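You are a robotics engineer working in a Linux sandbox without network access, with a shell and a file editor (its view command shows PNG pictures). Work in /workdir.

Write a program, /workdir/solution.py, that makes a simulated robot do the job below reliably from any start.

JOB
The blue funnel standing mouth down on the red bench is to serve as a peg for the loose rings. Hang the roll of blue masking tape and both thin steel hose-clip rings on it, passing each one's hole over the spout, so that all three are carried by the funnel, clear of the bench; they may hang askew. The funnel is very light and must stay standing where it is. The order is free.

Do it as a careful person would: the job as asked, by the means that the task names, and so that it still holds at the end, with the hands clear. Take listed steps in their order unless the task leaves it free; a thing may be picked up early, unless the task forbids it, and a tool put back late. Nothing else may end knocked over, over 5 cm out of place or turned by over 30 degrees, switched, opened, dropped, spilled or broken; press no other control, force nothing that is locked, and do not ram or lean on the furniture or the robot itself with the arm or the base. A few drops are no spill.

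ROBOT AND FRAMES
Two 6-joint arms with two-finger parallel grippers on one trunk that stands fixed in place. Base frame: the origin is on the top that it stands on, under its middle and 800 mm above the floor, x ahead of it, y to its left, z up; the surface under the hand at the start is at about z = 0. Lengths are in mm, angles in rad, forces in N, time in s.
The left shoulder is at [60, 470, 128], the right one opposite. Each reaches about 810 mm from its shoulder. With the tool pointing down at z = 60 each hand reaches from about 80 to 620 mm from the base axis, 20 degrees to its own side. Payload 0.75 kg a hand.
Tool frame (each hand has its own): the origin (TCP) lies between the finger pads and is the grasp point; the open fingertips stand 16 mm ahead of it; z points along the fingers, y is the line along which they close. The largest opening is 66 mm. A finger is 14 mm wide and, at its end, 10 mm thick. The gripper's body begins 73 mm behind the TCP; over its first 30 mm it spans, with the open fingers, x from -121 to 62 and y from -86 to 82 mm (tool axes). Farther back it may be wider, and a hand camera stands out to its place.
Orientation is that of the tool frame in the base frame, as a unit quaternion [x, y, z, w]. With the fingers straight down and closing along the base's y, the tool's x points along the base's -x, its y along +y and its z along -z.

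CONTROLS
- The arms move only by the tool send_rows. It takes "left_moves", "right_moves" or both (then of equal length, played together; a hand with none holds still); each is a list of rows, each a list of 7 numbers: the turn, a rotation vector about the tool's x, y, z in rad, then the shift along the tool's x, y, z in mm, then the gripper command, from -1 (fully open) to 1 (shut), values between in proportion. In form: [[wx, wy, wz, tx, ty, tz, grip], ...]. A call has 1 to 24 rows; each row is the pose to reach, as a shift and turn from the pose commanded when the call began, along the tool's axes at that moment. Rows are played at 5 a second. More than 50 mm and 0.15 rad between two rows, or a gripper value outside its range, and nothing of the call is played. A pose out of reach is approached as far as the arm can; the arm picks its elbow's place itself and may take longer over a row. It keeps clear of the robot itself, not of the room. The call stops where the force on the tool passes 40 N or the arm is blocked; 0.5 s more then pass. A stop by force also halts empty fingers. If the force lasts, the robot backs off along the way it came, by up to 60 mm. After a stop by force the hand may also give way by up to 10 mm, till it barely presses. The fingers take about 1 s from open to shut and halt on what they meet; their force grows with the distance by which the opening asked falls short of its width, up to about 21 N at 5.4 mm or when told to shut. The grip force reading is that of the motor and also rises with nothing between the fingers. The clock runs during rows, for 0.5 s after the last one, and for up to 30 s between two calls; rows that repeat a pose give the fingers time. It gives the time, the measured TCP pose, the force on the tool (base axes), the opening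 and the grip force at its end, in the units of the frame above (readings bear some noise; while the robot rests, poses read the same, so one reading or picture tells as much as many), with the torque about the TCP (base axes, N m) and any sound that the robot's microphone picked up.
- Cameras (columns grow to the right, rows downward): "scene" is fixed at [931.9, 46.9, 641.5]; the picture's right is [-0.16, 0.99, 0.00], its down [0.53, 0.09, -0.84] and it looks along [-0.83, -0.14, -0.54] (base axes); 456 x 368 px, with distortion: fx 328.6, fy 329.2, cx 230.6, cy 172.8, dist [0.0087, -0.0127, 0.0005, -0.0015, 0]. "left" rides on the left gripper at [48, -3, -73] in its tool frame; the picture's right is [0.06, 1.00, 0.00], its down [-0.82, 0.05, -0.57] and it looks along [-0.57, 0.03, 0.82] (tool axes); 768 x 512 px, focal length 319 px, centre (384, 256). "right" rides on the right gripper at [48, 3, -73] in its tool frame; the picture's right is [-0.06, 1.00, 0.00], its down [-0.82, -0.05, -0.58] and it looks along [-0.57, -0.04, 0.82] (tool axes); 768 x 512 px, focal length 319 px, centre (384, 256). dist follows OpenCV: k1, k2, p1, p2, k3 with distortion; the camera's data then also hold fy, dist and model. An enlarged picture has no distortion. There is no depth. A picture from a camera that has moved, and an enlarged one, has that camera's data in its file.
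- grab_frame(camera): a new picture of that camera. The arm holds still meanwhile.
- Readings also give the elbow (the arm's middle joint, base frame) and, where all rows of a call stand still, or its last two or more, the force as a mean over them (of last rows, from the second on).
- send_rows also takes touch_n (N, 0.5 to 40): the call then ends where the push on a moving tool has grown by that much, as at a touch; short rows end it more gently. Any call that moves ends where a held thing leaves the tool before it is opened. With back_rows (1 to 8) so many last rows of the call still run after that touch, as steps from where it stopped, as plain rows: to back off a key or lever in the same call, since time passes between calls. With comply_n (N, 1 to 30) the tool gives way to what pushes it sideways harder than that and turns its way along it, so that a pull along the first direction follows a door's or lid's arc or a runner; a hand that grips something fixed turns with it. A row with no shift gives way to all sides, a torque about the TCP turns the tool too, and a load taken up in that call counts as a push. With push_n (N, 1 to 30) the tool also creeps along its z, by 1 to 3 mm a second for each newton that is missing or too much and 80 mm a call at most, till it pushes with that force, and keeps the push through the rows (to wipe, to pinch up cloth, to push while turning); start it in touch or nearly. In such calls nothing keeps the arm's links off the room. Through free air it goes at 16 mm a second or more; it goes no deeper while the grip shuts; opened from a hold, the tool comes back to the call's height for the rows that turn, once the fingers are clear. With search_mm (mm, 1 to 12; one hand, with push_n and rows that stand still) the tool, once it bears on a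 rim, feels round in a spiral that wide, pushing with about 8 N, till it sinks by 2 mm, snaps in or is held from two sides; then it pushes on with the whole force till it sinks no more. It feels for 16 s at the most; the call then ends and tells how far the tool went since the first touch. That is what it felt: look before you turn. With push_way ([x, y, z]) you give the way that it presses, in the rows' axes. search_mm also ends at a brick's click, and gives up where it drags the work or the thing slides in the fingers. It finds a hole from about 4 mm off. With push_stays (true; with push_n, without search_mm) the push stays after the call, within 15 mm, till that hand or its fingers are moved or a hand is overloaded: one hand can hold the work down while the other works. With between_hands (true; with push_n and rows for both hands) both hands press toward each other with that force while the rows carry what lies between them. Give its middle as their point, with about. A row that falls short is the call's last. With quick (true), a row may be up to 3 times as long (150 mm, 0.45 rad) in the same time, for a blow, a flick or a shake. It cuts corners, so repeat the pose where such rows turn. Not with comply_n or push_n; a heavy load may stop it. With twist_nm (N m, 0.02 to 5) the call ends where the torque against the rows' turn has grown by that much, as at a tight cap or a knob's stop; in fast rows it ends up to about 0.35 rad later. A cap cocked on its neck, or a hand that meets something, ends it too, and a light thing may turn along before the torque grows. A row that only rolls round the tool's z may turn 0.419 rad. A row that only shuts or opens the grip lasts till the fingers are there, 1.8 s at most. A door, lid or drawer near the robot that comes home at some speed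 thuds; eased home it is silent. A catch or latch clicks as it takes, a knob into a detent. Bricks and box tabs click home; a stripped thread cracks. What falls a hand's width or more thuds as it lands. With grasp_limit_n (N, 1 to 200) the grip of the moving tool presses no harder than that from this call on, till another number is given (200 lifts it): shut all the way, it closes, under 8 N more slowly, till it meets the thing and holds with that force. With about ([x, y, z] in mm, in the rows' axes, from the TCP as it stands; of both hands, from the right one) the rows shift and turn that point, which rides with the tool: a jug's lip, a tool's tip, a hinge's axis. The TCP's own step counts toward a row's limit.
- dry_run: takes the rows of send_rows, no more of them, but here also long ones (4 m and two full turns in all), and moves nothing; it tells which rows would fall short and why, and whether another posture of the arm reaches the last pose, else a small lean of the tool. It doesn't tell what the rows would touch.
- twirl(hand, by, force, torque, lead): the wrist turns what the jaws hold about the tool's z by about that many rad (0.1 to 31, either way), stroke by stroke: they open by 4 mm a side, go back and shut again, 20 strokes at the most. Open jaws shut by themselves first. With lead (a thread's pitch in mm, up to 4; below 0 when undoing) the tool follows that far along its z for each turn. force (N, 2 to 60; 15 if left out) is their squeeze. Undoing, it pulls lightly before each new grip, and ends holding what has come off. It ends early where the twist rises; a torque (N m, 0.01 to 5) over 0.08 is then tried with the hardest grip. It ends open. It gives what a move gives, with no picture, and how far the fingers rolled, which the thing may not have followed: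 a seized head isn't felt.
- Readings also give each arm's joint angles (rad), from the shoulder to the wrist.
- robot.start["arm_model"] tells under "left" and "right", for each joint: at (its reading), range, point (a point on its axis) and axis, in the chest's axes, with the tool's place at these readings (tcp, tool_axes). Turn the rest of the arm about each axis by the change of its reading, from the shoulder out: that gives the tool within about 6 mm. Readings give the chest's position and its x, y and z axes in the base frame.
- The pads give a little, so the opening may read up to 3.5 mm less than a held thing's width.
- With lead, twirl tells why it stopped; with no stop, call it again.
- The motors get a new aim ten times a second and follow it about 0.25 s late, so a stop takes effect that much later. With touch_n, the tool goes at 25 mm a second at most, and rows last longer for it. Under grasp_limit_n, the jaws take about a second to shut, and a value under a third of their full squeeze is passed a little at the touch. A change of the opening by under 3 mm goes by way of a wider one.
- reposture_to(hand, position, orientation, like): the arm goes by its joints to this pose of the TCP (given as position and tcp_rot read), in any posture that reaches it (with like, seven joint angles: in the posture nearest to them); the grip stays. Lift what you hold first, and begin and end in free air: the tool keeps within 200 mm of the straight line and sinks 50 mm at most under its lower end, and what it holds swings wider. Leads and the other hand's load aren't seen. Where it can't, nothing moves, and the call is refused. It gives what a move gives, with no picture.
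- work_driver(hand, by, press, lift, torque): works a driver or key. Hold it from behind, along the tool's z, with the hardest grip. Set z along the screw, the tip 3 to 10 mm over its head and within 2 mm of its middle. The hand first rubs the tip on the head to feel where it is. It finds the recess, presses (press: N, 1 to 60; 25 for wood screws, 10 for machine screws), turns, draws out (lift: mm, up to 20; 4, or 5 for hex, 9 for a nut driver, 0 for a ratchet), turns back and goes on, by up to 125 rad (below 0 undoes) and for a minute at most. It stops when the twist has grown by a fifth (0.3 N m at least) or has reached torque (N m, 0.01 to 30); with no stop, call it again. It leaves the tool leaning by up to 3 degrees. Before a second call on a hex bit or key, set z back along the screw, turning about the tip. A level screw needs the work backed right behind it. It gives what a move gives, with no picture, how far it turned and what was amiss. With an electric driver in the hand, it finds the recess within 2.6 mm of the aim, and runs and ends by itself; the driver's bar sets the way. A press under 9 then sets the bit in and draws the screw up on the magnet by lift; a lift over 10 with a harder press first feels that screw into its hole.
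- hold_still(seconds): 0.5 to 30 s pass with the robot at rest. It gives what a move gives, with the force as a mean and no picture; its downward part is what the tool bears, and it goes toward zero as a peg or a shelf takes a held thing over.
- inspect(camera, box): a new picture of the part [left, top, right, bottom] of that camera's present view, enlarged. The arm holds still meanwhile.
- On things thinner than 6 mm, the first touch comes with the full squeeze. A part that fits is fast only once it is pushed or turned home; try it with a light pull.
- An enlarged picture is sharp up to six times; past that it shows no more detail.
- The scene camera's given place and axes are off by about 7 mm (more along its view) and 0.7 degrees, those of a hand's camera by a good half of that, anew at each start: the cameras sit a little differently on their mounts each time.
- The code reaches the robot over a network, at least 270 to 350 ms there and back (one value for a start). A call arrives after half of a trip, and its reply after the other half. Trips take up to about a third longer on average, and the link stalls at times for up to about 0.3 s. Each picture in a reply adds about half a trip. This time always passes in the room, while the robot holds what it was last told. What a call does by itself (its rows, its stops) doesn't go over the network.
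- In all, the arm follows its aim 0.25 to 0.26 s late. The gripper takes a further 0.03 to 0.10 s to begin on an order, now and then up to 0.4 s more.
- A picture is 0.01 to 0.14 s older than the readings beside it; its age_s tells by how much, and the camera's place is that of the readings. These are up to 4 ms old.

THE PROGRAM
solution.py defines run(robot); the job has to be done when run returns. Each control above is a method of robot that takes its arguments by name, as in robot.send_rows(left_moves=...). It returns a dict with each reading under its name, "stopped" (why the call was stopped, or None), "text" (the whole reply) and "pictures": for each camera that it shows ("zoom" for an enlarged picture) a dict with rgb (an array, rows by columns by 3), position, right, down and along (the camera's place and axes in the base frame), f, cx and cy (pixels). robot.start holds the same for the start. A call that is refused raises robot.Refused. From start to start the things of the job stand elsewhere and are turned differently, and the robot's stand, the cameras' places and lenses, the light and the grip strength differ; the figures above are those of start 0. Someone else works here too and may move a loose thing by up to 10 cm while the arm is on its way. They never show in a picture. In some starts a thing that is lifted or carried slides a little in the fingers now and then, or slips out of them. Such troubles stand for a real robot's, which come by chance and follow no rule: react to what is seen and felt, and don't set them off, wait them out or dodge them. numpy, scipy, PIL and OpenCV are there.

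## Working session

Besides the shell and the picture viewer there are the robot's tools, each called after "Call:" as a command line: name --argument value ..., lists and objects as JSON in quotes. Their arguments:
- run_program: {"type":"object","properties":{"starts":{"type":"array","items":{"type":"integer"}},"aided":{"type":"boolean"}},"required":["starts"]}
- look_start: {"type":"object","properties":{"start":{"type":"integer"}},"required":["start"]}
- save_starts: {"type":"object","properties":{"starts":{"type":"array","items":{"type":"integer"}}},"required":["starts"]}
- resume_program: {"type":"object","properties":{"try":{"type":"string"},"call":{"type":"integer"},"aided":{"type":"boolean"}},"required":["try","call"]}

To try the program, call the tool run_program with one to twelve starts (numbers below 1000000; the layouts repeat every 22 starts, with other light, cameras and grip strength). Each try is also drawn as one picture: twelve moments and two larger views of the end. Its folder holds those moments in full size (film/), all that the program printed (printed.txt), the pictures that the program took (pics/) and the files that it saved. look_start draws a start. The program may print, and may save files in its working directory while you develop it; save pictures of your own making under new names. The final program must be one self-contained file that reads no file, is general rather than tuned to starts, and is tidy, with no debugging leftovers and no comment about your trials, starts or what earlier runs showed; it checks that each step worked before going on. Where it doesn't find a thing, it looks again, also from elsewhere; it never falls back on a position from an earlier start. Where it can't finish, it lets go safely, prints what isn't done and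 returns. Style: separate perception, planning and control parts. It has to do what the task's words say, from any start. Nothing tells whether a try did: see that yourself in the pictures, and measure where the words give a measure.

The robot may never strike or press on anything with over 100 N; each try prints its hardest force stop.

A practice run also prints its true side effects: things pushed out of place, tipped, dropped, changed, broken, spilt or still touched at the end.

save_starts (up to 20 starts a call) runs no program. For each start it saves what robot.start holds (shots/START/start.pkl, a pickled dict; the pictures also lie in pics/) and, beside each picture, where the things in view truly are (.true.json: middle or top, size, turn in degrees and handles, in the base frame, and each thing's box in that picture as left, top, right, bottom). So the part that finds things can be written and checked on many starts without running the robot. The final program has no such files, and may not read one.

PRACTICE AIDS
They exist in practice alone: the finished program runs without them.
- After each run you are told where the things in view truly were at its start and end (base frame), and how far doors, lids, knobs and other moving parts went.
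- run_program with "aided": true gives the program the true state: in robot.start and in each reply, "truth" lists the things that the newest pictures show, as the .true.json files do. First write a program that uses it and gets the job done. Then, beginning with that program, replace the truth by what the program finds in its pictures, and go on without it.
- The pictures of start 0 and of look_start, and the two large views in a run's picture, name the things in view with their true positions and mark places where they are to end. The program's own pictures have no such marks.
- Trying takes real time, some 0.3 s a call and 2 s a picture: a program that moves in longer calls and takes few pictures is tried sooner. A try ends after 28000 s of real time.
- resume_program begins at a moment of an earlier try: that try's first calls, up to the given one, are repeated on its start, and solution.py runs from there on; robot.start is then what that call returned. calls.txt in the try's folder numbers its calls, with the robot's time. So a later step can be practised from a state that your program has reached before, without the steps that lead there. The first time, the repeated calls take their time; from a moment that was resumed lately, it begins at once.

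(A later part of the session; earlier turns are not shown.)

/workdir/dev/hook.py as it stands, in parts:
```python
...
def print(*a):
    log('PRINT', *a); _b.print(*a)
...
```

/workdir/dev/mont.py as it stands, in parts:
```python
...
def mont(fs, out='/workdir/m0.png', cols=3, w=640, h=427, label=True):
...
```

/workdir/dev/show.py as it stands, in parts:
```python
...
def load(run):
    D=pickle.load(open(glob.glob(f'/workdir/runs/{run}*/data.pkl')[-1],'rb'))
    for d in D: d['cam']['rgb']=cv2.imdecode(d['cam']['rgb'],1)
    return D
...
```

View /workdir/start0/pics/000_scene.png

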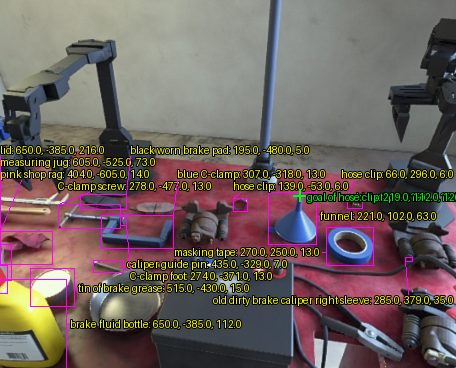

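```bash
cd /workdir && cat runs/014_start0/log.txt | cut -c1-170 | sed -n '150,330p' | grep -v '^     err'
```

```text
  #61 rows l n=3 d=[ 10.7  -4.1 -14.9] t=109.5 p=[170.5 -24.4 113.8] w=65.5 F=[  7. -20.   1.] 
  #62 look 27 zoom
     fit clip s=0.96 at [141.6 -67.3   1.1] tilt [2.  1.4] | in tool [  0.6   2.8 123.9] [-22.2  -0.4]
  #63 rows l n=8 d=[ 1.   4.4 72.3] t=114.2 p=[159.2 -47.8  62.7] w=65.5 F=[-3. 14.  1.] 
  #64 look 28 zoom
     fit clip s=0.94 at [141.3 -64.4  -0.9] tilt [1.9 1.3] | in tool [ 6.  -5.1 67.5] [-22.9   0.3]
  #65 rows l n=4 d=[ 1.6 -3.2 26.8] t=117.6 p=[156.9 -58.2  58.8] w=63.9 F=[-2. 24. 17.] 
  #66 rows l n=4 d=[13.3 -9.2 19.9] t=119.3 p=[156.6 -60.2  57.6] w=63.4 F=[ 5.  9. 35.] 
  #67 rows l n=4 d=[ 10.6 -10.6  16.6] t=120.7 p=[155.8 -59.3  58.7] w=65.6 F=[-0.  4.  2.] stopped in row 3 (left hand): the force on the tool passed its limit at 43 N (
    TEXT []
PRINT the left arm stopped in row 3 (left hand): the force on the tool passed its limit at 43 N (the readings are from after the stop); the commanded pose is now the meas
  #68 look 29 
  #69 rows l n=7 d=[ -9.4   2.6 -86.3] t=123.6 p=[170.7 -36.1 125. ] w=65.6 F=[-1.  1. -9.] 
  #70 rows l n=7 d=[-35.7   4.9 -69.7] t=125.8 p=[171.9 -36.4 204.4] w=65.6 F=[-1.  0. -8.] 
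> pick hose clip 
> choose_grasp hose clip 
< choose_grasp yaw -2.77 pitch -0.20 side 0 cpu 0.6
  #72 rows l n=19 d=[ 186.7 -286.3  -13.5] t=131.4 p=[ 34.9 262.  128.9] w=65.6 F=[-2. -1.  8.] 
  #73 look 30 
  #74 look 31 zoom
     fit clip s=0.91 at [ 43.6 285.6  -5.6] tilt [-2.   1.8] | in tool [-10.3 -21.9 134.3] [10.  -1.3]
> choose_grasp hose clip 
< choose_grasp yaw -2.71 pitch -0.20 side 0 cpu 0.4
  #76 rows l n=4 d=[-15.1 -27.4   0.1] t=135.8 p=[ 12.2 280.  119.7] w=65.6 F=[ -3. -12.   0.] 
  #77 look 32 zoom
     fit clip s=0.96 at [ 41.9 289.1  -6.5] tilt [0.9 0.9] | in tool [  2.1  -2.8 129.2] [13.6  2.8]
  #78 rows l n=8 d=[ 4.1  1.5 68.8] t=139.9 p=[ 30.  283.1  58.8] w=65.6 F=[-2. -1.  8.] 
  #79 look 33 zoom
     fit clip s=0.98 at [ 46.2 289.7  -5.2] tilt [-3.1  2.5] | in tool [ 5.6 -1.  65.5] [ 8.1 -2.1]
  #80 rows l n=4 d=[ 1.  -2.8 24.5] t=143.4 p=[ 34.6 287.8  34. ] w=65.6 F=[-1. -2.  8.] 
  #81 look 34 zoom
     fit clip s=0.96 at [ 46.5 292.   -6. ] tilt [-2.3  2.2] | in tool [ 2.6 -2.  41.3] [12.   1.6]
  #82 rows l n=4 d=[ 0.3 -1.6 22.9] t=146.7 p=[ 37.2 288.   17.1] w=65.6 F=[-3. -2.  9.] 
    TEXT ["left hand out of reach, approached as far as the arm can: row 3 (row 3: the arm would meet the robot's body; short by 5.0 mm and 0.0 rad)"]
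  #83 rows l n=2 d=[ 3.5 -2.3  5.9] t=147.7 p=[ 37.4 288.3  16.9] w=65.6 F=[-3. -1.  7.] 
    TEXT ["left hand out of reach, approached as far as the arm can: row 1 (row 1: the arm would meet the robot's body; short by 7.0 mm and 0.017 rad)"]
  #84 rows l n=2 d=[ 4.8 -4.2  5.3] t=148.7 p=[ 37.5 288.5  16.7] w=65.6 F=[-2. -1.  7.] 
    TEXT ["left hand out of reach, approached as far as the arm can: row 1 (row 1: the arm would meet the robot's body; short by 8.0 mm and 0.017 rad)"]
  #85 look 35 zoom
     fit clip s=0.94 at [ 47.6 292.2  -5.5] tilt [-2.5  2.3] | in tool [ 5.1 -1.  23.7] [11.2  0.6]
  #86 rows l n=2 d=[ 1.9 -1.   2. ] t=151.8 p=[ 38.  289.4  15.7] w=65.6 F=[-1. -2.  4.] 
  #87 rows l n=2 d=[1.9 1.5 1.1] t=152.8 p=[ 38.1 289.6  15.5] w=65.6 F=[1. 1. 2.] 
    TEXT ["left hand out of reach, approached as far as the arm can: row 1 (row 1: the arm would meet the robot's body; short by 3.0 mm and 0.017 rad)"]
  #88 rows l n=2 d=[0.8 0.1 1.1] t=154.1 p=[ 38.2 289.8  15.4] w=65.6 F=[1. 0. 3.] 
  #89 rows l n=3 d=[0. 0. 0.] t=155.9 p=[ 38.2 290.2  15.3] w=40.1 F=[1. 3. 5.] 
  #90 rows l n=7 d=[-13.8  11.2 -63.1] t=158.1 p=[ 19.  276.1  67.2] w=40.1 F=[  1.  -0. -11.] 
      truth hose clip [139. -53.   6.] t0 [ 48. 282.  58.] t4
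  #91 look 36 zoom
     fit clip s=0.69 at [ 28.2 277.1  45.6] tilt [0.  6.1] | in tool [ 4.1  0.  22.9] [13.1  0.8]
< pick  cpu 7.5
> hang 
  #92 rows l n=24 d=[123.  246.3 -97.8] t=165.2 p=[206.6 104.9 218.4] w=39.9 F=[ 2. -6.  7.] 
      truth hose clip [139. -53.   6.] t0 [215. 126. 207.] t6
  #93 rows l n=1 d=[0. 0. 0.] t=166.3 p=[206.7 105.2 217.8] w=39.9 F=[ 2. -5.  7.] 
  #94 look 37 zoom
     fit clip s=0.51 at [204.7 112.7 196.9] tilt [9.7 6.2] | in tool [ 5.2 -0.4 21.5] [12.6  8.3]
  #95 look 38 zoom
     fit spout s=1.00 at [226.2 103.3 121.1] tilt [0. 0.] | in tool [-16.8  22.5  94. ] [ 7.8 -2.1]
     fit spout s=0.44 at [240.4 114.5 109.6] tilt [-0.  0.] | in tool [ -8.9  38.4 106.1] [ 7.8 -2.1]
  #96 rows l n=10 d=[-22.   15.8  61. ] t=170.7 p=[221.9  93.3 155.6] w=39.9 F=[-0. -1.  5.] 
      truth hose clip [139. -53.   6.] t0 [231. 115. 146.] t3
  #97 rows l n=2 d=[-1.5  0.9  2.4] t=171.9 p=[222.4  92.3 152.3] w=39.9 F=[ 0. -0.  5.] 
      truth hose clip [139. -53.   6.] t0 [231. 113. 143.] t3
  #98 rows l n=2 d=[-0.   0.1 -0.7] t=173.2 p=[222.4  92.3 152. ] w=39.9 F=[-2.  5.  2.] 
  #99 look 39 zoom
     fit clip s=0.62 at [221.9 100.5 130.3] tilt [0.9 2.8] | in tool [ 4.   0.1 22.8] [13.9  0.2]
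  #100 look 40 zoom
     fit spout s=0.85 at [226.1 106.6 118.2] tilt [ 0. -0.] | in tool [ 7.2  5.1 35.7] [11.2 -1. ]
     fit spout s=0.33 at [228.5  95.1 131.2] tilt [-0. -0.] | in tool [-1.6  6.2 20.6] [11.3 -1. ]
  #101 rows l n=5 d=[-0.1 -0.  24.6] t=176.7 p=[221.2  96.4 125.9] w=39.9 F=[ 3. -8.  4.] 
      truth hose clip [139. -53.   6.] t0 [230. 117. 116.] t4
  #102 rows l n=2 d=[ -1.5   2.2 -11.8] t=177.9 p=[223.4  95.1 135.5] w=39.9 F=[-6. 14. -6.] 
      truth hose clip [139. -53.   6.] t0 [232. 116. 126.] t3
  #103 rows l n=3 d=[-0.  -0.1  8.1] t=179.4 p=[224.7  92.6 134.3] w=39.9 F=[-0. -3.  7.] 
      truth hose clip [139. -53.   6.] t0 [233. 114. 124.] t3
  #104 look 41 zoom
     fit clip s=0.60 at [223.9 100.8 111.9] tilt [0.7 4.7] | in tool [ 3.8  0.1 23.1] [14.9  0.4]
  #105 look 42 zoom
     fit spout s=1.00 at [225.9 108.  120.2] tilt [ 0. -0.] | in tool [12.1  2.6 16. ] [10.5 -0.7]
  #106 rows l n=6 d=[ 0.8 -2.9 32.2] t=182.7 p=[221.8  99.6 102.2] w=39.9 F=[ 2. -4.  7.] 
      truth hose clip [139. -53.   6.] t0 [231. 120.  93.] t3
  #107 rows l n=2 d=[-10.5   4.8 -12.7] t=184.0 p=[226.9  89.7 107.6] w=39.8 F=[-7. 16. -4.] 
      truth hose clip [139. -53.   6.] t0 [236. 110.  98.] t3
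  #108 rows l n=3 d=[ 11.6  -1.8 -21.8] t=185.4 p=[225.4  95.3 120.4] w=39.8 F=[  7. -15.  -0.] 
      truth hose clip [139. -53.   6.] t0 [235. 116. 110.] t5
  #109 look 43 zoom
     fit clip s=0.70 at [225.1 103.1  98.5] tilt [-0.6  4.4] | in tool [ 4.5  0.1 23. ] [12.6  0. ]
  #110 look 44 zoom
     fit spout s=1.00 at [226.1 107.6 121.1] tilt [-0. -0.] | in tool [12.   1.6  1.3] [8.2 0.2]
     fit spout s=0.36 at [243.4 115.4  87.7] tilt [0. 0.] | in tool [13.2 19.4 35.2] [8.2 0.2]
     fit spout s=0.38 at [204.8 117.6 101.5] tilt [0. 0.] | in tool [ 21.  -18.8  22.3] [8.2 0.2]
  #111 rows l n=9 d=[-3.5 -3.3 39.6] t=189.5 p=[221.8  97.7  95.1] w=39.8 F=[0. 2. 4.] 
      truth hose clip [139. -53.   6.] t0 [231. 118.  85.] t4
  #112 rows l n=4 d=[-5.1  2.3  6.6] t=191.1 p=[222.8  94.4  85.2] w=39.8 F=[-3. 10. -1.] 
      truth hose clip [139. -53.   6.] t0 [232. 116.  76.] t3
  #113 rows l n=3 d=[  5.8   1.2 -28.7] t=192.6 p=[223.9  92.4 103.7] w=39.8 F=[  6. -15.   0.] 
      truth hose clip [139. -53.   6.] t0 [233. 113.  93.] t5
  #114 look 45 
  #115 rows l n=3 d=[0. 0. 0.] t=194.8 p=[224.6  93.1 104.4] w=51.8 F=[  6. -18.   2.] 
      truth hose clip [139. -53.   6.] t0 [231. 123.  66.] t18
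  #116 look 46 
  #117 rows l n=6 d=[ -0.7  -3.4 -55.7] t=197.5 p=[224.9  86.5 154.1] w=51.8 F=[-1.  2. -9.] 
  #118 rows l n=10 d=[   1.     1.6 -100. ] t=200.4 p=[224.2  81.9 266.7] w=51.8 F=[ -7.  18. -12.] 
  #119 rows l n=3 d=[0. 0. 0.] t=202.0 p=[224.1  81.7 266.8] w=65.9 F=[-2.  5. -2.] 
  #120 look 47 
  #121 look 48 zoom
< hang  cpu 3.3
  #122 look 49 
     fit tape s=0.31 at [ 307.4 -319.5   -8.6] tilt [-6.4 -7.2] | in tool [-418.8   37.   258.5] [-4.1 -7.1]
     fit clip s=0.96 at [140.2 -74.6   5.3] tilt [1.3 1.6] | in tool [-156.3 -101.6  255.1] [3.7 1.6]
     fit clip s=0.31 at [219.7  93.7   3.2] tilt [-1.7  1.4] | in tool [  1.8  -3.7 263.9] [ 3.9 -1.5]
     fit clip s=0.31 at [219.7  94.5   6.7] tilt [-1.7  1.5] | in tool [  2.7  -3.6 260.4] [ 4.1 -1.4]
     fit clip s=0.32 at [219.6  93.8   3.6] tilt [-1.4  1.6] | in tool [  1.9  -3.8 263.4] [ 4.1 -1.2]
> pick hose clip 
> choose_grasp hose clip 
< choose_grasp yaw -0.82 pitch 0.20 side 0 cpu 0.2
  #124 rows l n=14 d=[-140.5 -121.2   98.5] t=211.1 p=[120.6 -68.5 164.6] w=65.9 F=[  1. -10.   6.] 
  #125 look 50 
  #126 look 51 zoom
     fit clip s=0.93 at [130.  -69.   -2.9] tilt [3.5 2. ] | in tool [ 36.3  12.  162.5] [-15.5   2. ]
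> choose_grasp hose clip 
< choose_grasp yaw -0.99 pitch 0.20 side 0 cpu 0.4
  #128 rows l n=5 d=[10.6 24.5 -5.6] t=215.8 p=[129.2 -45.2 151.4] w=65.9 F=[  2. -22.   4.] 
  #129 look 52 zoom
     fit clip s=0.97 at [132.3 -68.3  -0.5] tilt [3.  1.4] | in tool [ 14.7   6.4 152.6] [-13.5  -3. ]
  #130 rows l n=10 d=[ 3.2  6.7 81.1] t=220.4 p=[136.7 -60.   88.7] w=65.9 F=[-0.  1.  5.] 
  #131 rows l n=4 d=[ 6.9  3.6 21.1] t=222.1 p=[137.5 -58.6  67.9] w=65.9 F=[ 1. -4.  5.] 
  #132 look 53 zoom
     fit clip s=0.96 at [134.1 -64.6  -2.9] tilt [3.  1.4] | in tool [11.5 -2.2 69.8] [-11.9  -0.1]
  #133 rows l n=5 d=[ 3.7 -1.3 24.9] t=225.7 p=[136.  -61.4  42.5] w=65.9 F=[ 1. -5.  6.] 
  #134 rows l n=2 d=[0.2 1.  1.5] t=226.9 p=[136.1 -61.4  41.2] w=65.9 F=[ 1. -4.  6.] 
  #135 rows l n=2 d=[-0.   0.8  0.7] t=228.2 p=[136.  -59.6  37.9] w=65.9 F=[-2. 11.  1.] 
  #136 look 54 zoom
     fit clip s=0.93 at [134.8 -62.9  -3.3] tilt [2.9 1.3] | in tool [ 6.  -1.  40.6] [-11.1   0.3]
  #137 rows l n=4 d=[ 0.4 -0.6 18.9] t=231.6 p=[137.4 -63.7  22. ] w=65.9 F=[ 0. -4.  5.] 
  #138 rows l n=2 d=[ 4.2 -5.6  3.2] t=232.9 p=[131.5 -64.1  18.7] w=65.9 F=[ 1. -5.  5.] 
  #139 rows l n=2 d=[-1.9  5.2  1. ] t=234.1 p=[134.3 -63.6  16.5] w=65.9 F=[-0. -2.  4.] 
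  #140 look 55 zoom
     fit clip s=0.96 at [135.  -62.   -3.9] tilt [2.8 1.2] | in tool [ 5.1  2.5 19.4] [-11.4  -0.1]
```

```bash
cd /workdir/dev && python3 show.py 014_start0 0-5,21-29 4 && echo ok
```

```text
ok
```

View /workdir/m0.png

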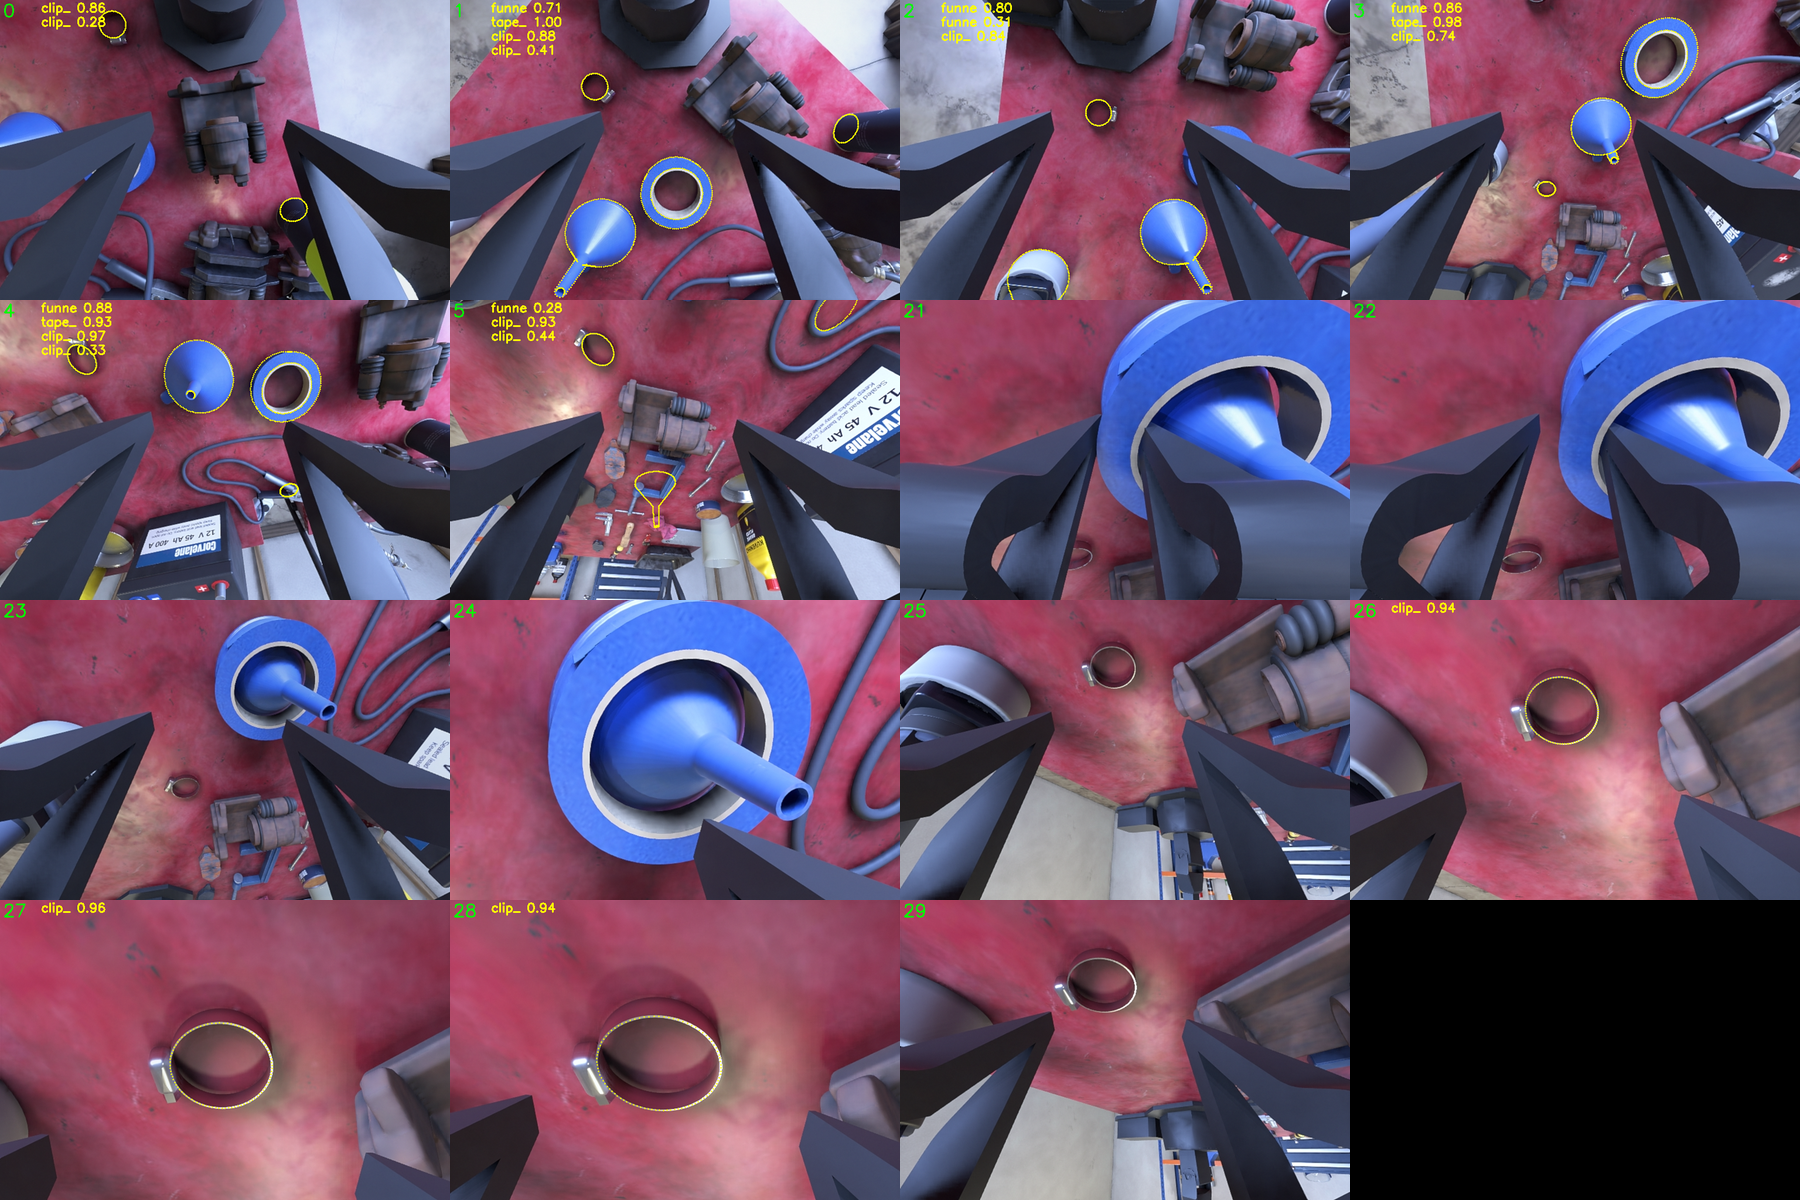

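```bash
cd /workdir && cat runs/014_start0/log.txt | cut -c1-150 | sed -n '330,420p' | grep -v '^     fit'; sed -n '265,300p' runs/014_start0/log.txt | grep -E 'rows|err'
```

```text
  #141 rows l n=3 d=[0. 0. 0.] t=238.2 p=[135.4 -62.9  16. ] w=41.0 F=[-2.  7.  3.] 
  #142 rows l n=8 d=[ -6.9  -6.5 -78.3] t=240.7 p=[130.3 -54.1  71.5] w=41.0 F=[ -0.   3. -10.] 
      truth hose clip [134. -44.  61.] t0 [231. 123.  66.] t18
     err [-3.1  2.3 21.2] [-0.3 -0.2  0. ]
  #143 look 56 zoom
< pick  cpu 7.6
> hang 
  #144 rows l n=20 d=[  83.5  158.  -155.7] t=246.6 p=[207.7 132.8 214.9] w=41.0 F=[ 1. -3.  7.] 
      truth hose clip [210. 145. 204.] t3 [231. 123.  66.] t18
     err [-5.9  1.1 24.6] [-3.7  1.   0.3]
  #145 look 57 zoom
  #146 look 58 zoom
  #147 rows l n=10 d=[-39.2   3.3  53.2] t=251.2 p=[227.8  94.5 164. ] w=41.0 F=[-5. 12. -3.] 
      truth hose clip [230. 107. 153.] t5 [231. 123.  66.] t18
     err [-1.3 -5.4  7.4] [-1.6  0.3  0.1]
  #148 rows l n=3 d=[ 5.4 -0.   6.8] t=252.7 p=[227.2  94.3 161.4] w=41.0 F=[ 3. -2.  7.] 
      truth hose clip [229. 107. 151.] t5 [231. 123.  66.] t18
     err [-1.9 -5.6  4.8] [-1.4  0.6  0.3]
  #149 rows l n=2 d=[9.4 0.1 4.1] t=253.9 p=[223.9 101.3 156.4] w=40.9 F=[ 2. -2.  4.] 
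      truth hose clip [227. 114. 146.] t6 [231. 123.  66.] t18
     err [-5.2  1.4 -0.2] [0.6 1.6 0.3]
  #150 look 59 zoom
  #151 look 60 zoom
  #152 rows l n=5 d=[ 3.1  0.2 24.5] t=257.4 p=[221.9 104.1 131.6] w=40.9 F=[ 2. -4.  6.] 
      truth hose clip [224. 116. 121.] t5 [231. 123.  66.] t18
     err [-6.   0.4  0.6] [-0.2  1.5  0.4]
  #153 rows l n=2 d=[-12.8   0.9  -8. ] t=258.6 p=[225.7  98.  136.3] w=40.9 F=[-6. 13. -3.] 
      truth hose clip [228. 110. 126.] t4 [231. 123.  66.] t18
     err [-2.2 -5.7  5.3] [-1.4  0.6  0.4]
  #154 rows l n=3 d=[5.5 0.3 5.2] t=260.0 p=[226.   96.8 135.6] w=40.9 F=[ 1. -3.  6.] 
     err [-1.9 -6.9  4.6] [-1.5  0.6  0.4]
  #155 look 61 zoom
  #156 look 62 zoom
  #157 rows l n=4 d=[ 8.6  1.  20.6] t=263.2 p=[223.  102.2 113.4] w=40.8 F=[ 0. -4.  6.] 
      truth hose clip [225. 114. 103.] t5 [231. 123.  66.] t18
     err [-6.  -1.9 -0.1] [-0.5  1.3  0. ]
  #158 rows l n=2 d=[-10.6   1.9  -8.1] t=264.5 p=[227.8  99.7 116.2] w=40.8 F=[-6. 13. -3.] 
      truth hose clip [230. 112. 106.] t5 [231. 123.  66.] t18
     err [-1.2 -4.4  2.7] [-1.   0.6  0.4]
  #159 rows l n=2 d=[ 5.6 -0.6  3.6] t=265.7 p=[228.   99.4 116.3] w=40.8 F=[-1.  2.  0.] 
     err [-1.  -4.7  2.8] [-0.9  0.8  0.7]
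  #160 look 63 zoom
  #161 look 64 zoom
  #162 rows l n=6 d=[ 8.  -0.8 23. ] t=269.2 p=[224.9 102.4  95.8] w=40.8 F=[ 2. -4.  6.] 
      truth hose clip [227. 114.  85.] t5 [231. 123.  66.] t18
     err [-4.  -2.7  3.7] [-0.7  0.9  0.4]
  #163 rows l n=3 d=[1.3 1.1 3.6] t=270.7 p=[224.1 103.2  92.3] w=40.8 F=[ 1. -4.  7.] 
      truth hose clip [226. 115.  82.] t5 [231. 123.  66.] t18
     err [-4.8 -1.9  0.2] [-0.6  1.1  0.3]
  #164 rows l n=2 d=[-0.2  1.2  0.2] t=271.9 p=[225.3 104.1  91.3] w=40.8 F=[ 2. -4.  8.] 
     err [-3.6 -1.  -0.8] [-0.6  1.   0.4]
  #165 look 65 
  #166 rows l n=3 d=[0. 0. 0.] t=274.1 p=[225.7 104.5  89.3] w=52.6 F=[-1.  1.  3.] 
      truth hose clip [223. 121.  75.] t17 [232. 123.  66.] t18
  #167 look 66 
  #168 rows l n=6 d=[ -8.3  -0.8 -64.4] t=276.7 p=[225.9 104.3 138.3] w=52.6 F=[-1.  0. -8.] 
     err [ 0.6 -2.4 24.3] [-2.9 -0.2  0.9]
  #169 rows l n=10 d=[  -0.5    1.  -109. ] t=279.6 p=[224.4 120.8 247.8] w=52.6 F=[-1.  0. -8.] 
     err [ 1.1  4.1 25.5] [-2.7 -0.4  0.9]
  #170 rows l n=3 d=[0. 0. 0.] t=281.2 p=[224.4 120.9 249.2] w=65.5 F=[ 2. -4. -4.] 
  #171 look 67 
  #172 look 68 zoom
< hang  cpu 3.3
  #173 rows l n=15 d=[ 191.8  201.9 -101. ] t=286.2 p=[315.5 400.3 300. ] w=65.5 F=[11. -3.  6.] 
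     err [-12.   12.9   0. ] [-2.5  1.5  1. ]
  #111 rows l n=9 d=[-3.5 -3.3 39.6] t=189.5 p=[221.8  97.7  95.1] w=39.8 F=[0. 2. 4.] 
     err [-4.9 -0.9 14.5] [-2.2  0.2  0.3]
  #112 rows l n=4 d=[-5.1  2.3  6.6] t=191.1 p=[222.8  94.4  85.2] w=39.8 F=[-3. 10. -1.] 
     err [-3.9 -4.2  4.6] [-0.5  1.2  0.4]
  #113 rows l n=3 d=[  5.8   1.2 -28.7] t=192.6 p=[223.9  92.4 103.7] w=39.8 F=[  6. -15.   0.] 
     err [-2.8 -6.2 23.1] [-3.1 -0.1  0.6]
  #115 rows l n=3 d=[0. 0. 0.] t=194.8 p=[224.6  93.1 104.4] w=51.8 F=[  6. -18.   2.] 
  #117 rows l n=6 d=[ -0.7  -3.4 -55.7] t=197.5 p=[224.9  86.5 154.1] w=51.8 F=[-1.  2. -9.] 
     err [-0.2 -3.2 25.1] [-2.7 -0.2  0.5]
  #118 rows l n=10 d=[   1.     1.6 -100. ] t=200.4 p=[224.2  81.9 266.7] w=51.8 F=[ -7.  18. -12.] 
     err [-1.6  3.5 28. ] [-3.1 -0.3  0.5]
  #119 rows l n=3 d=[0. 0. 0.] t=202.0 p=[224.1  81.7 266.8] w=65.9 F=[-2.  5. -2.] 
  #124 rows l n=14 d=[-140.5 -121.2   98.5] t=211.1 p=[120.6 -68.5 164.6] w=65.9 F=[  1. -10.   6.] 
     err [-4.9 -9.7 37.7] [-4.  -0.7 -0.2]
```

```bash
cd /workdir/dev && ls ../shots/0 ../shots/0/pics; python3 - <<'E'
import json,glob,numpy as np
for s in range(22):
    th={}
    for f in glob.glob(f'/workdir/shots/{s}/pics/*.true.json'):
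        d=json.load(open(f)); d=d if isinstance(d,list) else d.get('things',d)
        for t in d: th[(t['name'],tuple(np.round(t.get('centre',t.get('middle',[0,0,0])))))]=t
    o=[]
    for n in('funnel','masking tape','hose clip'):
        for (k,c),t in th.items():
            if k==n: o.append('%s(%4d,%4d|L%3d R%3d)'%(n[0],c[0],c[1],np.hypot(c[0]-60,c[1]-470),np.hypot(c[0]-60,c[1]+470)))
    print('%2d'%s,' '.join(o))
E
grep -n "" /workdir/runs/014_start0/calls.txt | sed -n '80,90p' | cut -c1-250
```

```text
../shots/0:
pics
start.pkl

../shots/0/pics:
000_left.json
000_left.png
000_left.true.json
000_right.json
000_right.png
000_right.true.json
000_scene.json
000_scene.png
000_scene.true.json
 0 f( 221, 102|L401 R594) m( 270, 250|L304 R750) h( 139, -53|L528 R424) h(  66, 296|L174 R766)
 1 f( 196, 281|L232 R763) m( 270, 450|L210 R943) h(   2, 228|L248 R700) h( 169, 420|L119 R896)
 2 f( 200,  63|L430 R551) m( 256, 247|L296 R743) h( 137, -63|L538 R414) h(  41, 168|L302 R638)
 3 f( 136, 241|L241 R715) m( 246, 480|L186 R968) h(  -4, 174|L302 R647) h(  89, 345|L128 R815)
 4 f( 226,  85|L419 R579) m( 241, 275|L266 R766) h( 124, -68|L541 R407) h(  73, 254|L216 R724)
 5 f( 223,  82|L420 R575) m( 270, 250|L304 R750) h( 119,-126|L598 R349) h(  86, 186|L285 R656)
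 6 f( 253, 106|L412 R607) m( 271, 263|L295 R762) h( 117,  -7|L480 R466) h(  64, 177|L293 R647)
 7 f( 225,  56|L445 R551) m( 280, 274|L294 R775) h( 129, -65|L539 R410) h(  57, 262|L208 R732)
 8 f( 201,  73|L421 R561) m( 236, 262|L272 R752) h( 139,-130|L605 R349) h( 100, 227|L246 R698)
 9 f( 178, 317|L193 R795) m( 270, 450|L210 R943) h(  59, 133|L337 R603) h(  48, 347|L123 R817)
10 f( 235, 245|L285 R736) m( 272, 426|L216 R920) h(  20, 204|L268 R675) h( 154, 447|L 96 R921)
11 f( 211, 253|L264 R738) m( 270, 450|L210 R943) h(   9, 233|L242 R704) h( 167, 431|L113 R907)
12 f( 223,  89|L414 R582) m( 260, 243|L302 R740) h( 112, -36|L508 R437) h(  78, 177|L293 R647)
13 f( 205,  85|L411 R573) m( 263, 255|L295 R752) h(  81,  63|L407 R533) h(  30, 281|L191 R751)
14 f( 228,  86|L419 R580) m( 270, 250|L304 R750) h( 124,-127|L600 R348) h(  34, 173|L298 R643)
15 f( 172,  72|L413 R553) m( 256, 240|L302 R736) h( 101,-132|L603 R340) h(  75, 206|L264 R676)
16 f( 210,  51|L445 R542) m( 232, 235|L291 R725) h(  93,  20|L451 R491) h( 112, 271|L205 R742)
17 f( 195, 276|L236 R758) m( 244, 437|L186 R925) h(  31, 137|L334 R607) h(  73, 342|L128 R812)
18 f( 200,  90|L404 R577) m( 246, 251|L287 R744) h( 103,  68|L404 R539) h(  81, 145|L325 R615)
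19 f( 177,  81|L406 R563) m( 254, 253|L291 R748) h( 107,-120|L591 R353) h(  44, 185|L285 R655)
20 f( 207,  93|L404 R581) m( 221, 268|L258 R755) h( 122, -93|L566 R382) h(  56, 226|L244 R696)
21 f( 206, 249|L264 R733) m( 271, 427|L215 R921) h(  24, 163|L309 R634) h(  60, 370|L100 R840)
80:80 143.4 s send_rows
81:81 143.7 s inspect
82:82 146.7 s send_rows
83:83 147.7 s send_rows
84:84 148.7 s send_rows
85:85 149.1 s inspect
86:86 151.8 s send_rows
87:87 152.8 s send_rows
88:88 154.1 s send_rows
89:89 155.9 s send_rows
90:90 158.1 s send_rows
```

```bash
cd /workdir && ls runs/006_start10 runs/006_start10/pics runs/007_start21/pics runs/006_start21/pics | head -60; cat runs/007_start21/printed.txt | cut -c1-220 | head -40
```

```text
runs/006_start10:
calls.txt
film
film.png
log.txt
pics
printed.txt
solution.py

runs/006_start10/pics:
000_left.json
000_left.png
000_right.json
000_right.png
000_scene.json
000_scene.png
003_left.json
003_left.png
005_left.json
005_left.png
007_zoom.json
007_zoom.png
008_scene.json
008_scene.png
009_zoom.json
009_zoom.png

runs/006_start21/pics:
000_left.json
000_left.png
000_right.json
000_right.png
000_scene.json
000_scene.png
004_left.json
004_left.png
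006_left.json
006_left.png
007_zoom.json
007_zoom.png
008_scene.json
008_scene.png
009_zoom.json
009_zoom.png

runs/007_start21/pics:
000_left.json
000_left.png
000_right.json
000_right.png
000_scene.json
000_scene.png
```

Call:
look_start --start 10

```text
time: 0.0
left_position: [294.5, 347.4, 322.8]
left_tcp_rot: [0.0, 1.0, 0.003, -0.003]
left_force: [0.0, 1.0, -0.2]
left_wrist_torque: [0.01, 0.02, 0.01]
left_gripper_width: 65.9
left_grip_force: 0.0
left_joint angles: [0.483, -0.262, 0.0, 1.531, -0.002, 1.881, 0.48]
left_elbow: [41.5, 476.1, 433.4]
right_position: [396.0, -470.2, 204.3]
right_tcp_rot: [-0.002, 1.0, -0.001, -0.005]
right_force: [0.1, -0.2, -0.4]
right_wrist_torque: [-0.06, 0.05, 0.01]
right_gripper_width: 66.0
right_grip_force: 0.1
right_joint angles: [0.002, -0.066, 0.0, 1.73, -0.002, 1.491, -0.003]
right_elbow: [98.3, -470.6, 431.8]
chest position: [-0.0, -0.0, 128.0]
chest axes: [[1.0, 0.0, 0.0], [0.0, 1.0, 0.0], [0.0, 0.0, 1.0]]
pictures: runs/015_start10/pics/000_scene.png, runs/015_start10/pics/000_right.png, runs/015_start10/pics/000_left.png
```

```bash
cd /workdir && python3 - <<'E'
import cv2,numpy as np
fs=['runs/006_start10/pics/005_left.png','runs/006_start10/pics/007_zoom.png','runs/006_start21/pics/006_left.png','runs/006_start21/pics/007_zoom.png']
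ims=[cv2.resize(cv2.imread(f),(768,512)) for f in fs]
cv2.imwrite('m0.png',np.vstack([np.hstack(ims[:2]),np.hstack(ims[2:])]))
E
cut -c1-260 runs/007_start21/log.txt | head -50
```

```text
go t=3.6 cmd [ 60. 190. 280.] err [ 0.4  3.7 -1.9] rot [ 0.65 -0.49  0.49] F [ 0.  10.6 -7.2] w 65.8 q [ 1.58 -0.26  0.    1.68 -0.01  1.73  0.01] None []
go t=5.9 cmd [ 60. 190. 280.] err [-0.5  3.  -1.6] rot [ 0.65 -0.65  0.08] F [ 1.2 10.1 -6.8] w 52.0 q [ 1.58 -0.25  0.    1.67 -0.01  1.73  0.01] None []
AZ -1.5707963267948966 w 52
    0 60 left hand would fall short: row 2 (row 2: joint 5 at its end (1 is at the shoulder); short by 20.0 mm and 0.279 rad; another posture of the arm reaches the last pose)
    0 75 left hand would fall short: row 2, 3 (row 2: joint 5 at its end (1 is at the shoulder); short by 33.0 mm and 0.593 rad; another posture of the arm reaches the last pose)
psi 0 ['160', '123', '111', '<=102', '<=102', '<=102', 'X?', 'X?']
    30 60 left hand would fall short: row 2, 23, 24 (row 2: joint 5 at its end (1 is at the shoulder); short by 18.0 mm and 0.279 rad; no clear posture reaches the last pose from here; it does with the tool turned by [0.14, -0.122, -0.192] rad about the base a
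    30 75 left hand would fall short: row 2, 3 (row 2: joint 5 at its end (1 is at the shoulder); short by 34.0 mm and 0.593 rad; no clear posture reaches the last pose from here; it does with the tool turned by [0.262, -0.017, -0.07] rad about the base axes)
psi 30 ['160', '132', '117', '111', '111', '111', 'X?', 'X?']
    60 60 left hand would fall short: row 2, 20, 21, 22, 23, 24 (row 2: joint 5 at its end (1 is at the shoulder); short by 18.0 mm and 0.297 rad; no clear posture reaches the last pose from here)
    60 75 left hand would fall short: row 2, 3, 22, 23, 24 (row 2: joint 5 at its end (1 is at the shoulder); short by 36.0 mm and 0.646 rad; no clear posture reaches the last pose from here; it does with the tool turned by [0.506, 0.035, 0.14] rad about the b
psi 60 ['170', '150', '135', '129', '126', '123', 'X?', 'X?']
    90 60 left hand would fall short: row 2, 17, 18, 19, 20, 21, 22, 23, 24 (row 2: joint 5 at its end (1 is at the shoulder); short by 20.0 mm and 0.367 rad; no clear posture reaches the last pose from here)
    90 75 left hand would fall short: row 2, 3, 20, 21, 22, 23, 24 (row 2: joint 5 at its end (1 is at the shoulder); short by 35.0 mm and 0.716 rad; no clear posture reaches the last pose from here; it does with the tool turned by [0.524, 0.0, 0.0] rad about 
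psi 90 ['190', '150', '144', '138', '135', '129', 'X?', 'X?']
    120 60 left hand would fall short: row 2, 17, 18, 19, 20, 21, 22, 23, 24 (row 2: joint 5 at its end (1 is at the shoulder); short by 23.0 mm and 0.436 rad; no clear posture reaches the last pose from here)
    120 75 left hand would fall short: row 2, 3, 20, 21, 22, 23, 24 (row 2: joint 5 at its end (1 is at the shoulder); short by 37.0 mm and 0.803 rad; no clear posture reaches the last pose from here)
psi 120 ['180', '160', '144', '138', '135', '129', 'X?', 'X?']
    150 60 left hand would fall short: row 2, 19, 20, 21, 22, 23, 24 (row 2: joint 5 at its end (1 is at the shoulder); short by 25.0 mm and 0.541 rad; no clear posture reaches the last pose from here)
    150 75 left hand would fall short: row 2, 3, 21, 22, 23, 24 (row 2: joint 5 at its end (1 is at the shoulder); short by 39.0 mm and 0.942 rad; no clear posture reaches the last pose from here; it does with the tool turned by [0.262, 0.122, 0.436] rad about
psi 150 ['160', '144', '132', '123', '126', '123', 'X?', 'X?']
    170 60 left hand would fall short: row 2 (row 2: joint 5 at its end (1 is at the shoulder); short by 26.0 mm and 0.646 rad; another posture of the arm reaches the last pose)
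    170 75 left hand would fall short: row 2, 3 (row 2: joint 5 at its end (1 is at the shoulder); short by 38.0 mm and 1.012 rad; another posture of the arm reaches the last pose)
psi 170 ['170', '129', '117', '111', '105', '<=102', 'X?', 'X?']
    -45 60 left hand would fall short: row 2, 18, 19, 20, 21, 22, 23, 24 (row 2: joint 5 at its end (1 is at the shoulder); short by 18.0 mm and 0.279 rad; no clear posture reaches the last pose from here)
    -45 75 left hand would fall short: row 2, 3, 20, 21, 22, 23, 24 (row 2: joint 5 at its end (1 is at the shoulder); short by 34.0 mm and 0.611 rad; no clear posture reaches the last pose from here; it does with the tool turned by [0.367, 0.105, 0.367] rad a
psi -45 ['170', '160', '138', '132', '132', '129', 'X?', 'X?']
    -90 60 left hand would fall short: row 2, 17, 18, 19, 20, 21, 22, 23, 24 (row 2: joint 5 at its end (1 is at the shoulder); short by 21.0 mm and 0.367 rad; no clear posture reaches the last pose from here)
    -90 75 left hand would fall short: row 2, 3, 20, 21, 22, 23, 24 (row 2: joint 5 at its end (1 is at the shoulder); short by 34.0 mm and 0.698 rad; no clear posture reaches the last pose from here; it does with the tool turned by [0.524, 0.0, 0.0] rad about
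psi -90 ['180', '160', '144', '138', '135', '129', 'X?', 'X?']
    -135 60 left hand would fall short: row 2, 22, 23, 24 (row 2: joint 5 at its end (1 is at the shoulder); short by 23.0 mm and 0.489 rad; no clear posture reaches the last pose from here; it does with the tool turned by [0.367, -0.192, -0.314] rad about the
    -135 75 left hand would fall short: row 2, 3, 24 (row 2: joint 5 at its end (1 is at the shoulder); short by 37.0 mm and 0.873 rad; no clear posture reaches the last pose from here; it does with the tool turned by [0.192, -0.052, -0.175] rad about the base
psi -135 ['160', '141', '129', '120', '120', '114', 'X?', 'X?']
go t=40.3 cmd [ 60. 190. 280.] err [-0.7  0.2 -1.2] rot [ 0.16 -0.81 -0.08] F [ 0. -4.  5.] w 65.9 q [ 1.58 -0.25  0.    1.67 -0.01  1.73  0.01] None []
go t=43.0 cmd [ 60. 190. 280.] err [-0.7  0.2 -1.3] rot [ 0.32 -0.65 -0.16] F [-0.1  2.2 -0.6] w 12.3 q [ 1.58 -0.25  0.    1.67 -0.01  1.73  0.01] None []
AZ -1.5707963267948966 w 12
    0 60 left hand would fall short: row 2 (row 2: joint 5 at its end (1 is at the shoulder); short by 20.0 mm and 0.279 rad; another posture of the arm reaches the last pose)
    0 75 left hand would fall short: row 2, 3 (row 2: joint 5 at its end (1 is at the shoulder); short by 33.0 mm and 0.593 rad; another posture of the arm reaches the last pose)
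psi 0 ['160', '123', '111', '<=102', '<=102', '<=102', 'X?', 'X?']
    30 60 left hand would fall short: row 2 (row 2: joint 5 at its end (1 is at the shoulder); short by 18.0 mm and 0.279 rad; another posture of the arm reaches the last pose)
    30 75 left hand would fall short: row 2, 3 (row 2: joint 5 at its end (1 is at the shoulder); short by 34.0 mm and 0.593 rad; another posture of the arm reaches the last pose)
psi 30 ['160', '126', '114', '<=102', '<=102', '<=102', 'X?', 'X?']
    60 60 left hand would fall short: row 2, 22, 23, 24 (row 2: joint 5 at its end (1 is at the shoulder); short by 18.0 mm and 0.297 rad; no clear posture reaches the last pose from here)
    60 75 left hand would fall short: row 2, 3, 23, 24 (row 2: joint 5 at its end (1 is at the shoulder); short by 36.0 mm and 0.646 rad; no clear posture reaches the last pose from here)
psi 60 ['170', '138', '126', '114', '111', '111', 'X?', 'X?']
    90 60 left hand would fall short: row 2, 22, 23, 24 (row 2: joint 5 at its end (1 is at the shoulder); short by 20.0 mm and 0.367 rad; no clear posture reaches the last pose from here)
    90 75 left hand would fall short: row 2, 3, 22, 23, 24 (row 2: joint 5 at its end (1 is at the shoulder); short by 35.0 mm and 0.716 rad; no clear posture reaches the last pose from here)
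psi 90 ['190', '132', '123', '117', '111', '111', 'X?', 'X?']
    120 60 left hand would fall short: row 2, 21, 22, 23, 24 (row 2: joint 5 at its end (1 is at the shoulder); short by 23.0 mm and 0.436 rad; no clear posture reaches the last pose from here)
    120 75 left hand would fall short: row 2, 3, 22, 23, 24 (row 2: joint 5 at its end (1 is at the shoulder); short by 37.0 mm and 0.803 rad; no clear posture reaches the last pose from here)
```

View /workdir/m0.png

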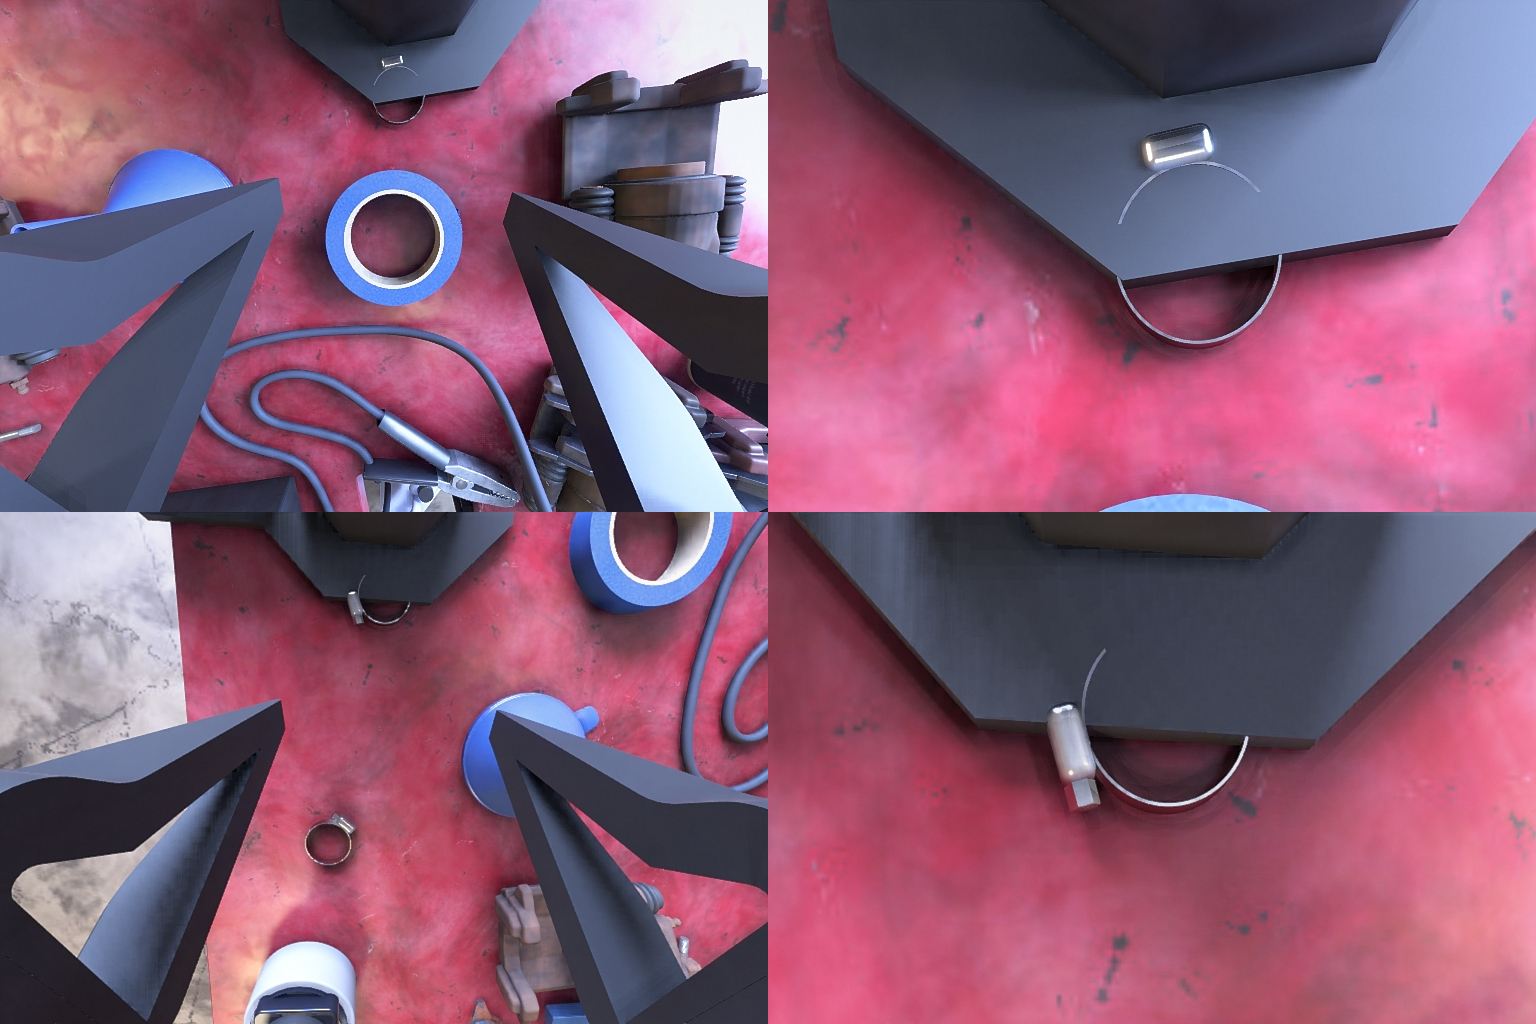

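```bash
cd /workdir/dev && python3 show.py 014_start0 24,48,68,44,64,67 3 nofits && cp ../m0.png ../m1.png && cat > t6.py <<'E'
from show import *
D=load('014_start0')
D2=pickle.load(open('/workdir/runs/009_start5/data.pkl','rb')); D3=pickle.load(open('/workdir/runs/009_start2/data.pkl','rb'))
rgbs=[D[25]['cam']['rgb'],D[50]['cam']['rgb'],D[1]['cam']['rgb'],[d for d in D2 if d['tag']=='survey'][-1]['cam']['rgb'],[d for d in D3 if d['tag']=='survey'][-2]['cam']['rgb']]
ims=[]
for rgb in rgbs:
    f=cv2.GaussianBlur(rgb.astype(np.float32),(0,0),1.5); r,g,b=cv2.split(f)
    red=(r-g)/(r+g+20); paint=r-g
    m=red>0.2; r0=np.median(red[m]); p0=np.median(paint[m]); print(r0,p0)
    old=np.clip((red-0.08)/0.1,0,1)
    new=np.clip((np.maximum(red/r0,paint/p0)-0.4)/0.25,0,1)
    ims+=[rgb]+[np.dstack([(x*255).astype(np.uint8)]*3) for x in (old,new)]
mont(ims,cols=3,w=480,h=320)
E
python3 t6.py
```

```text
0.32704732 73.107506
0.30656365 68.15363
0.3392186 78.330986
0.3343418 80.549484
0.34210244 96.68849
```

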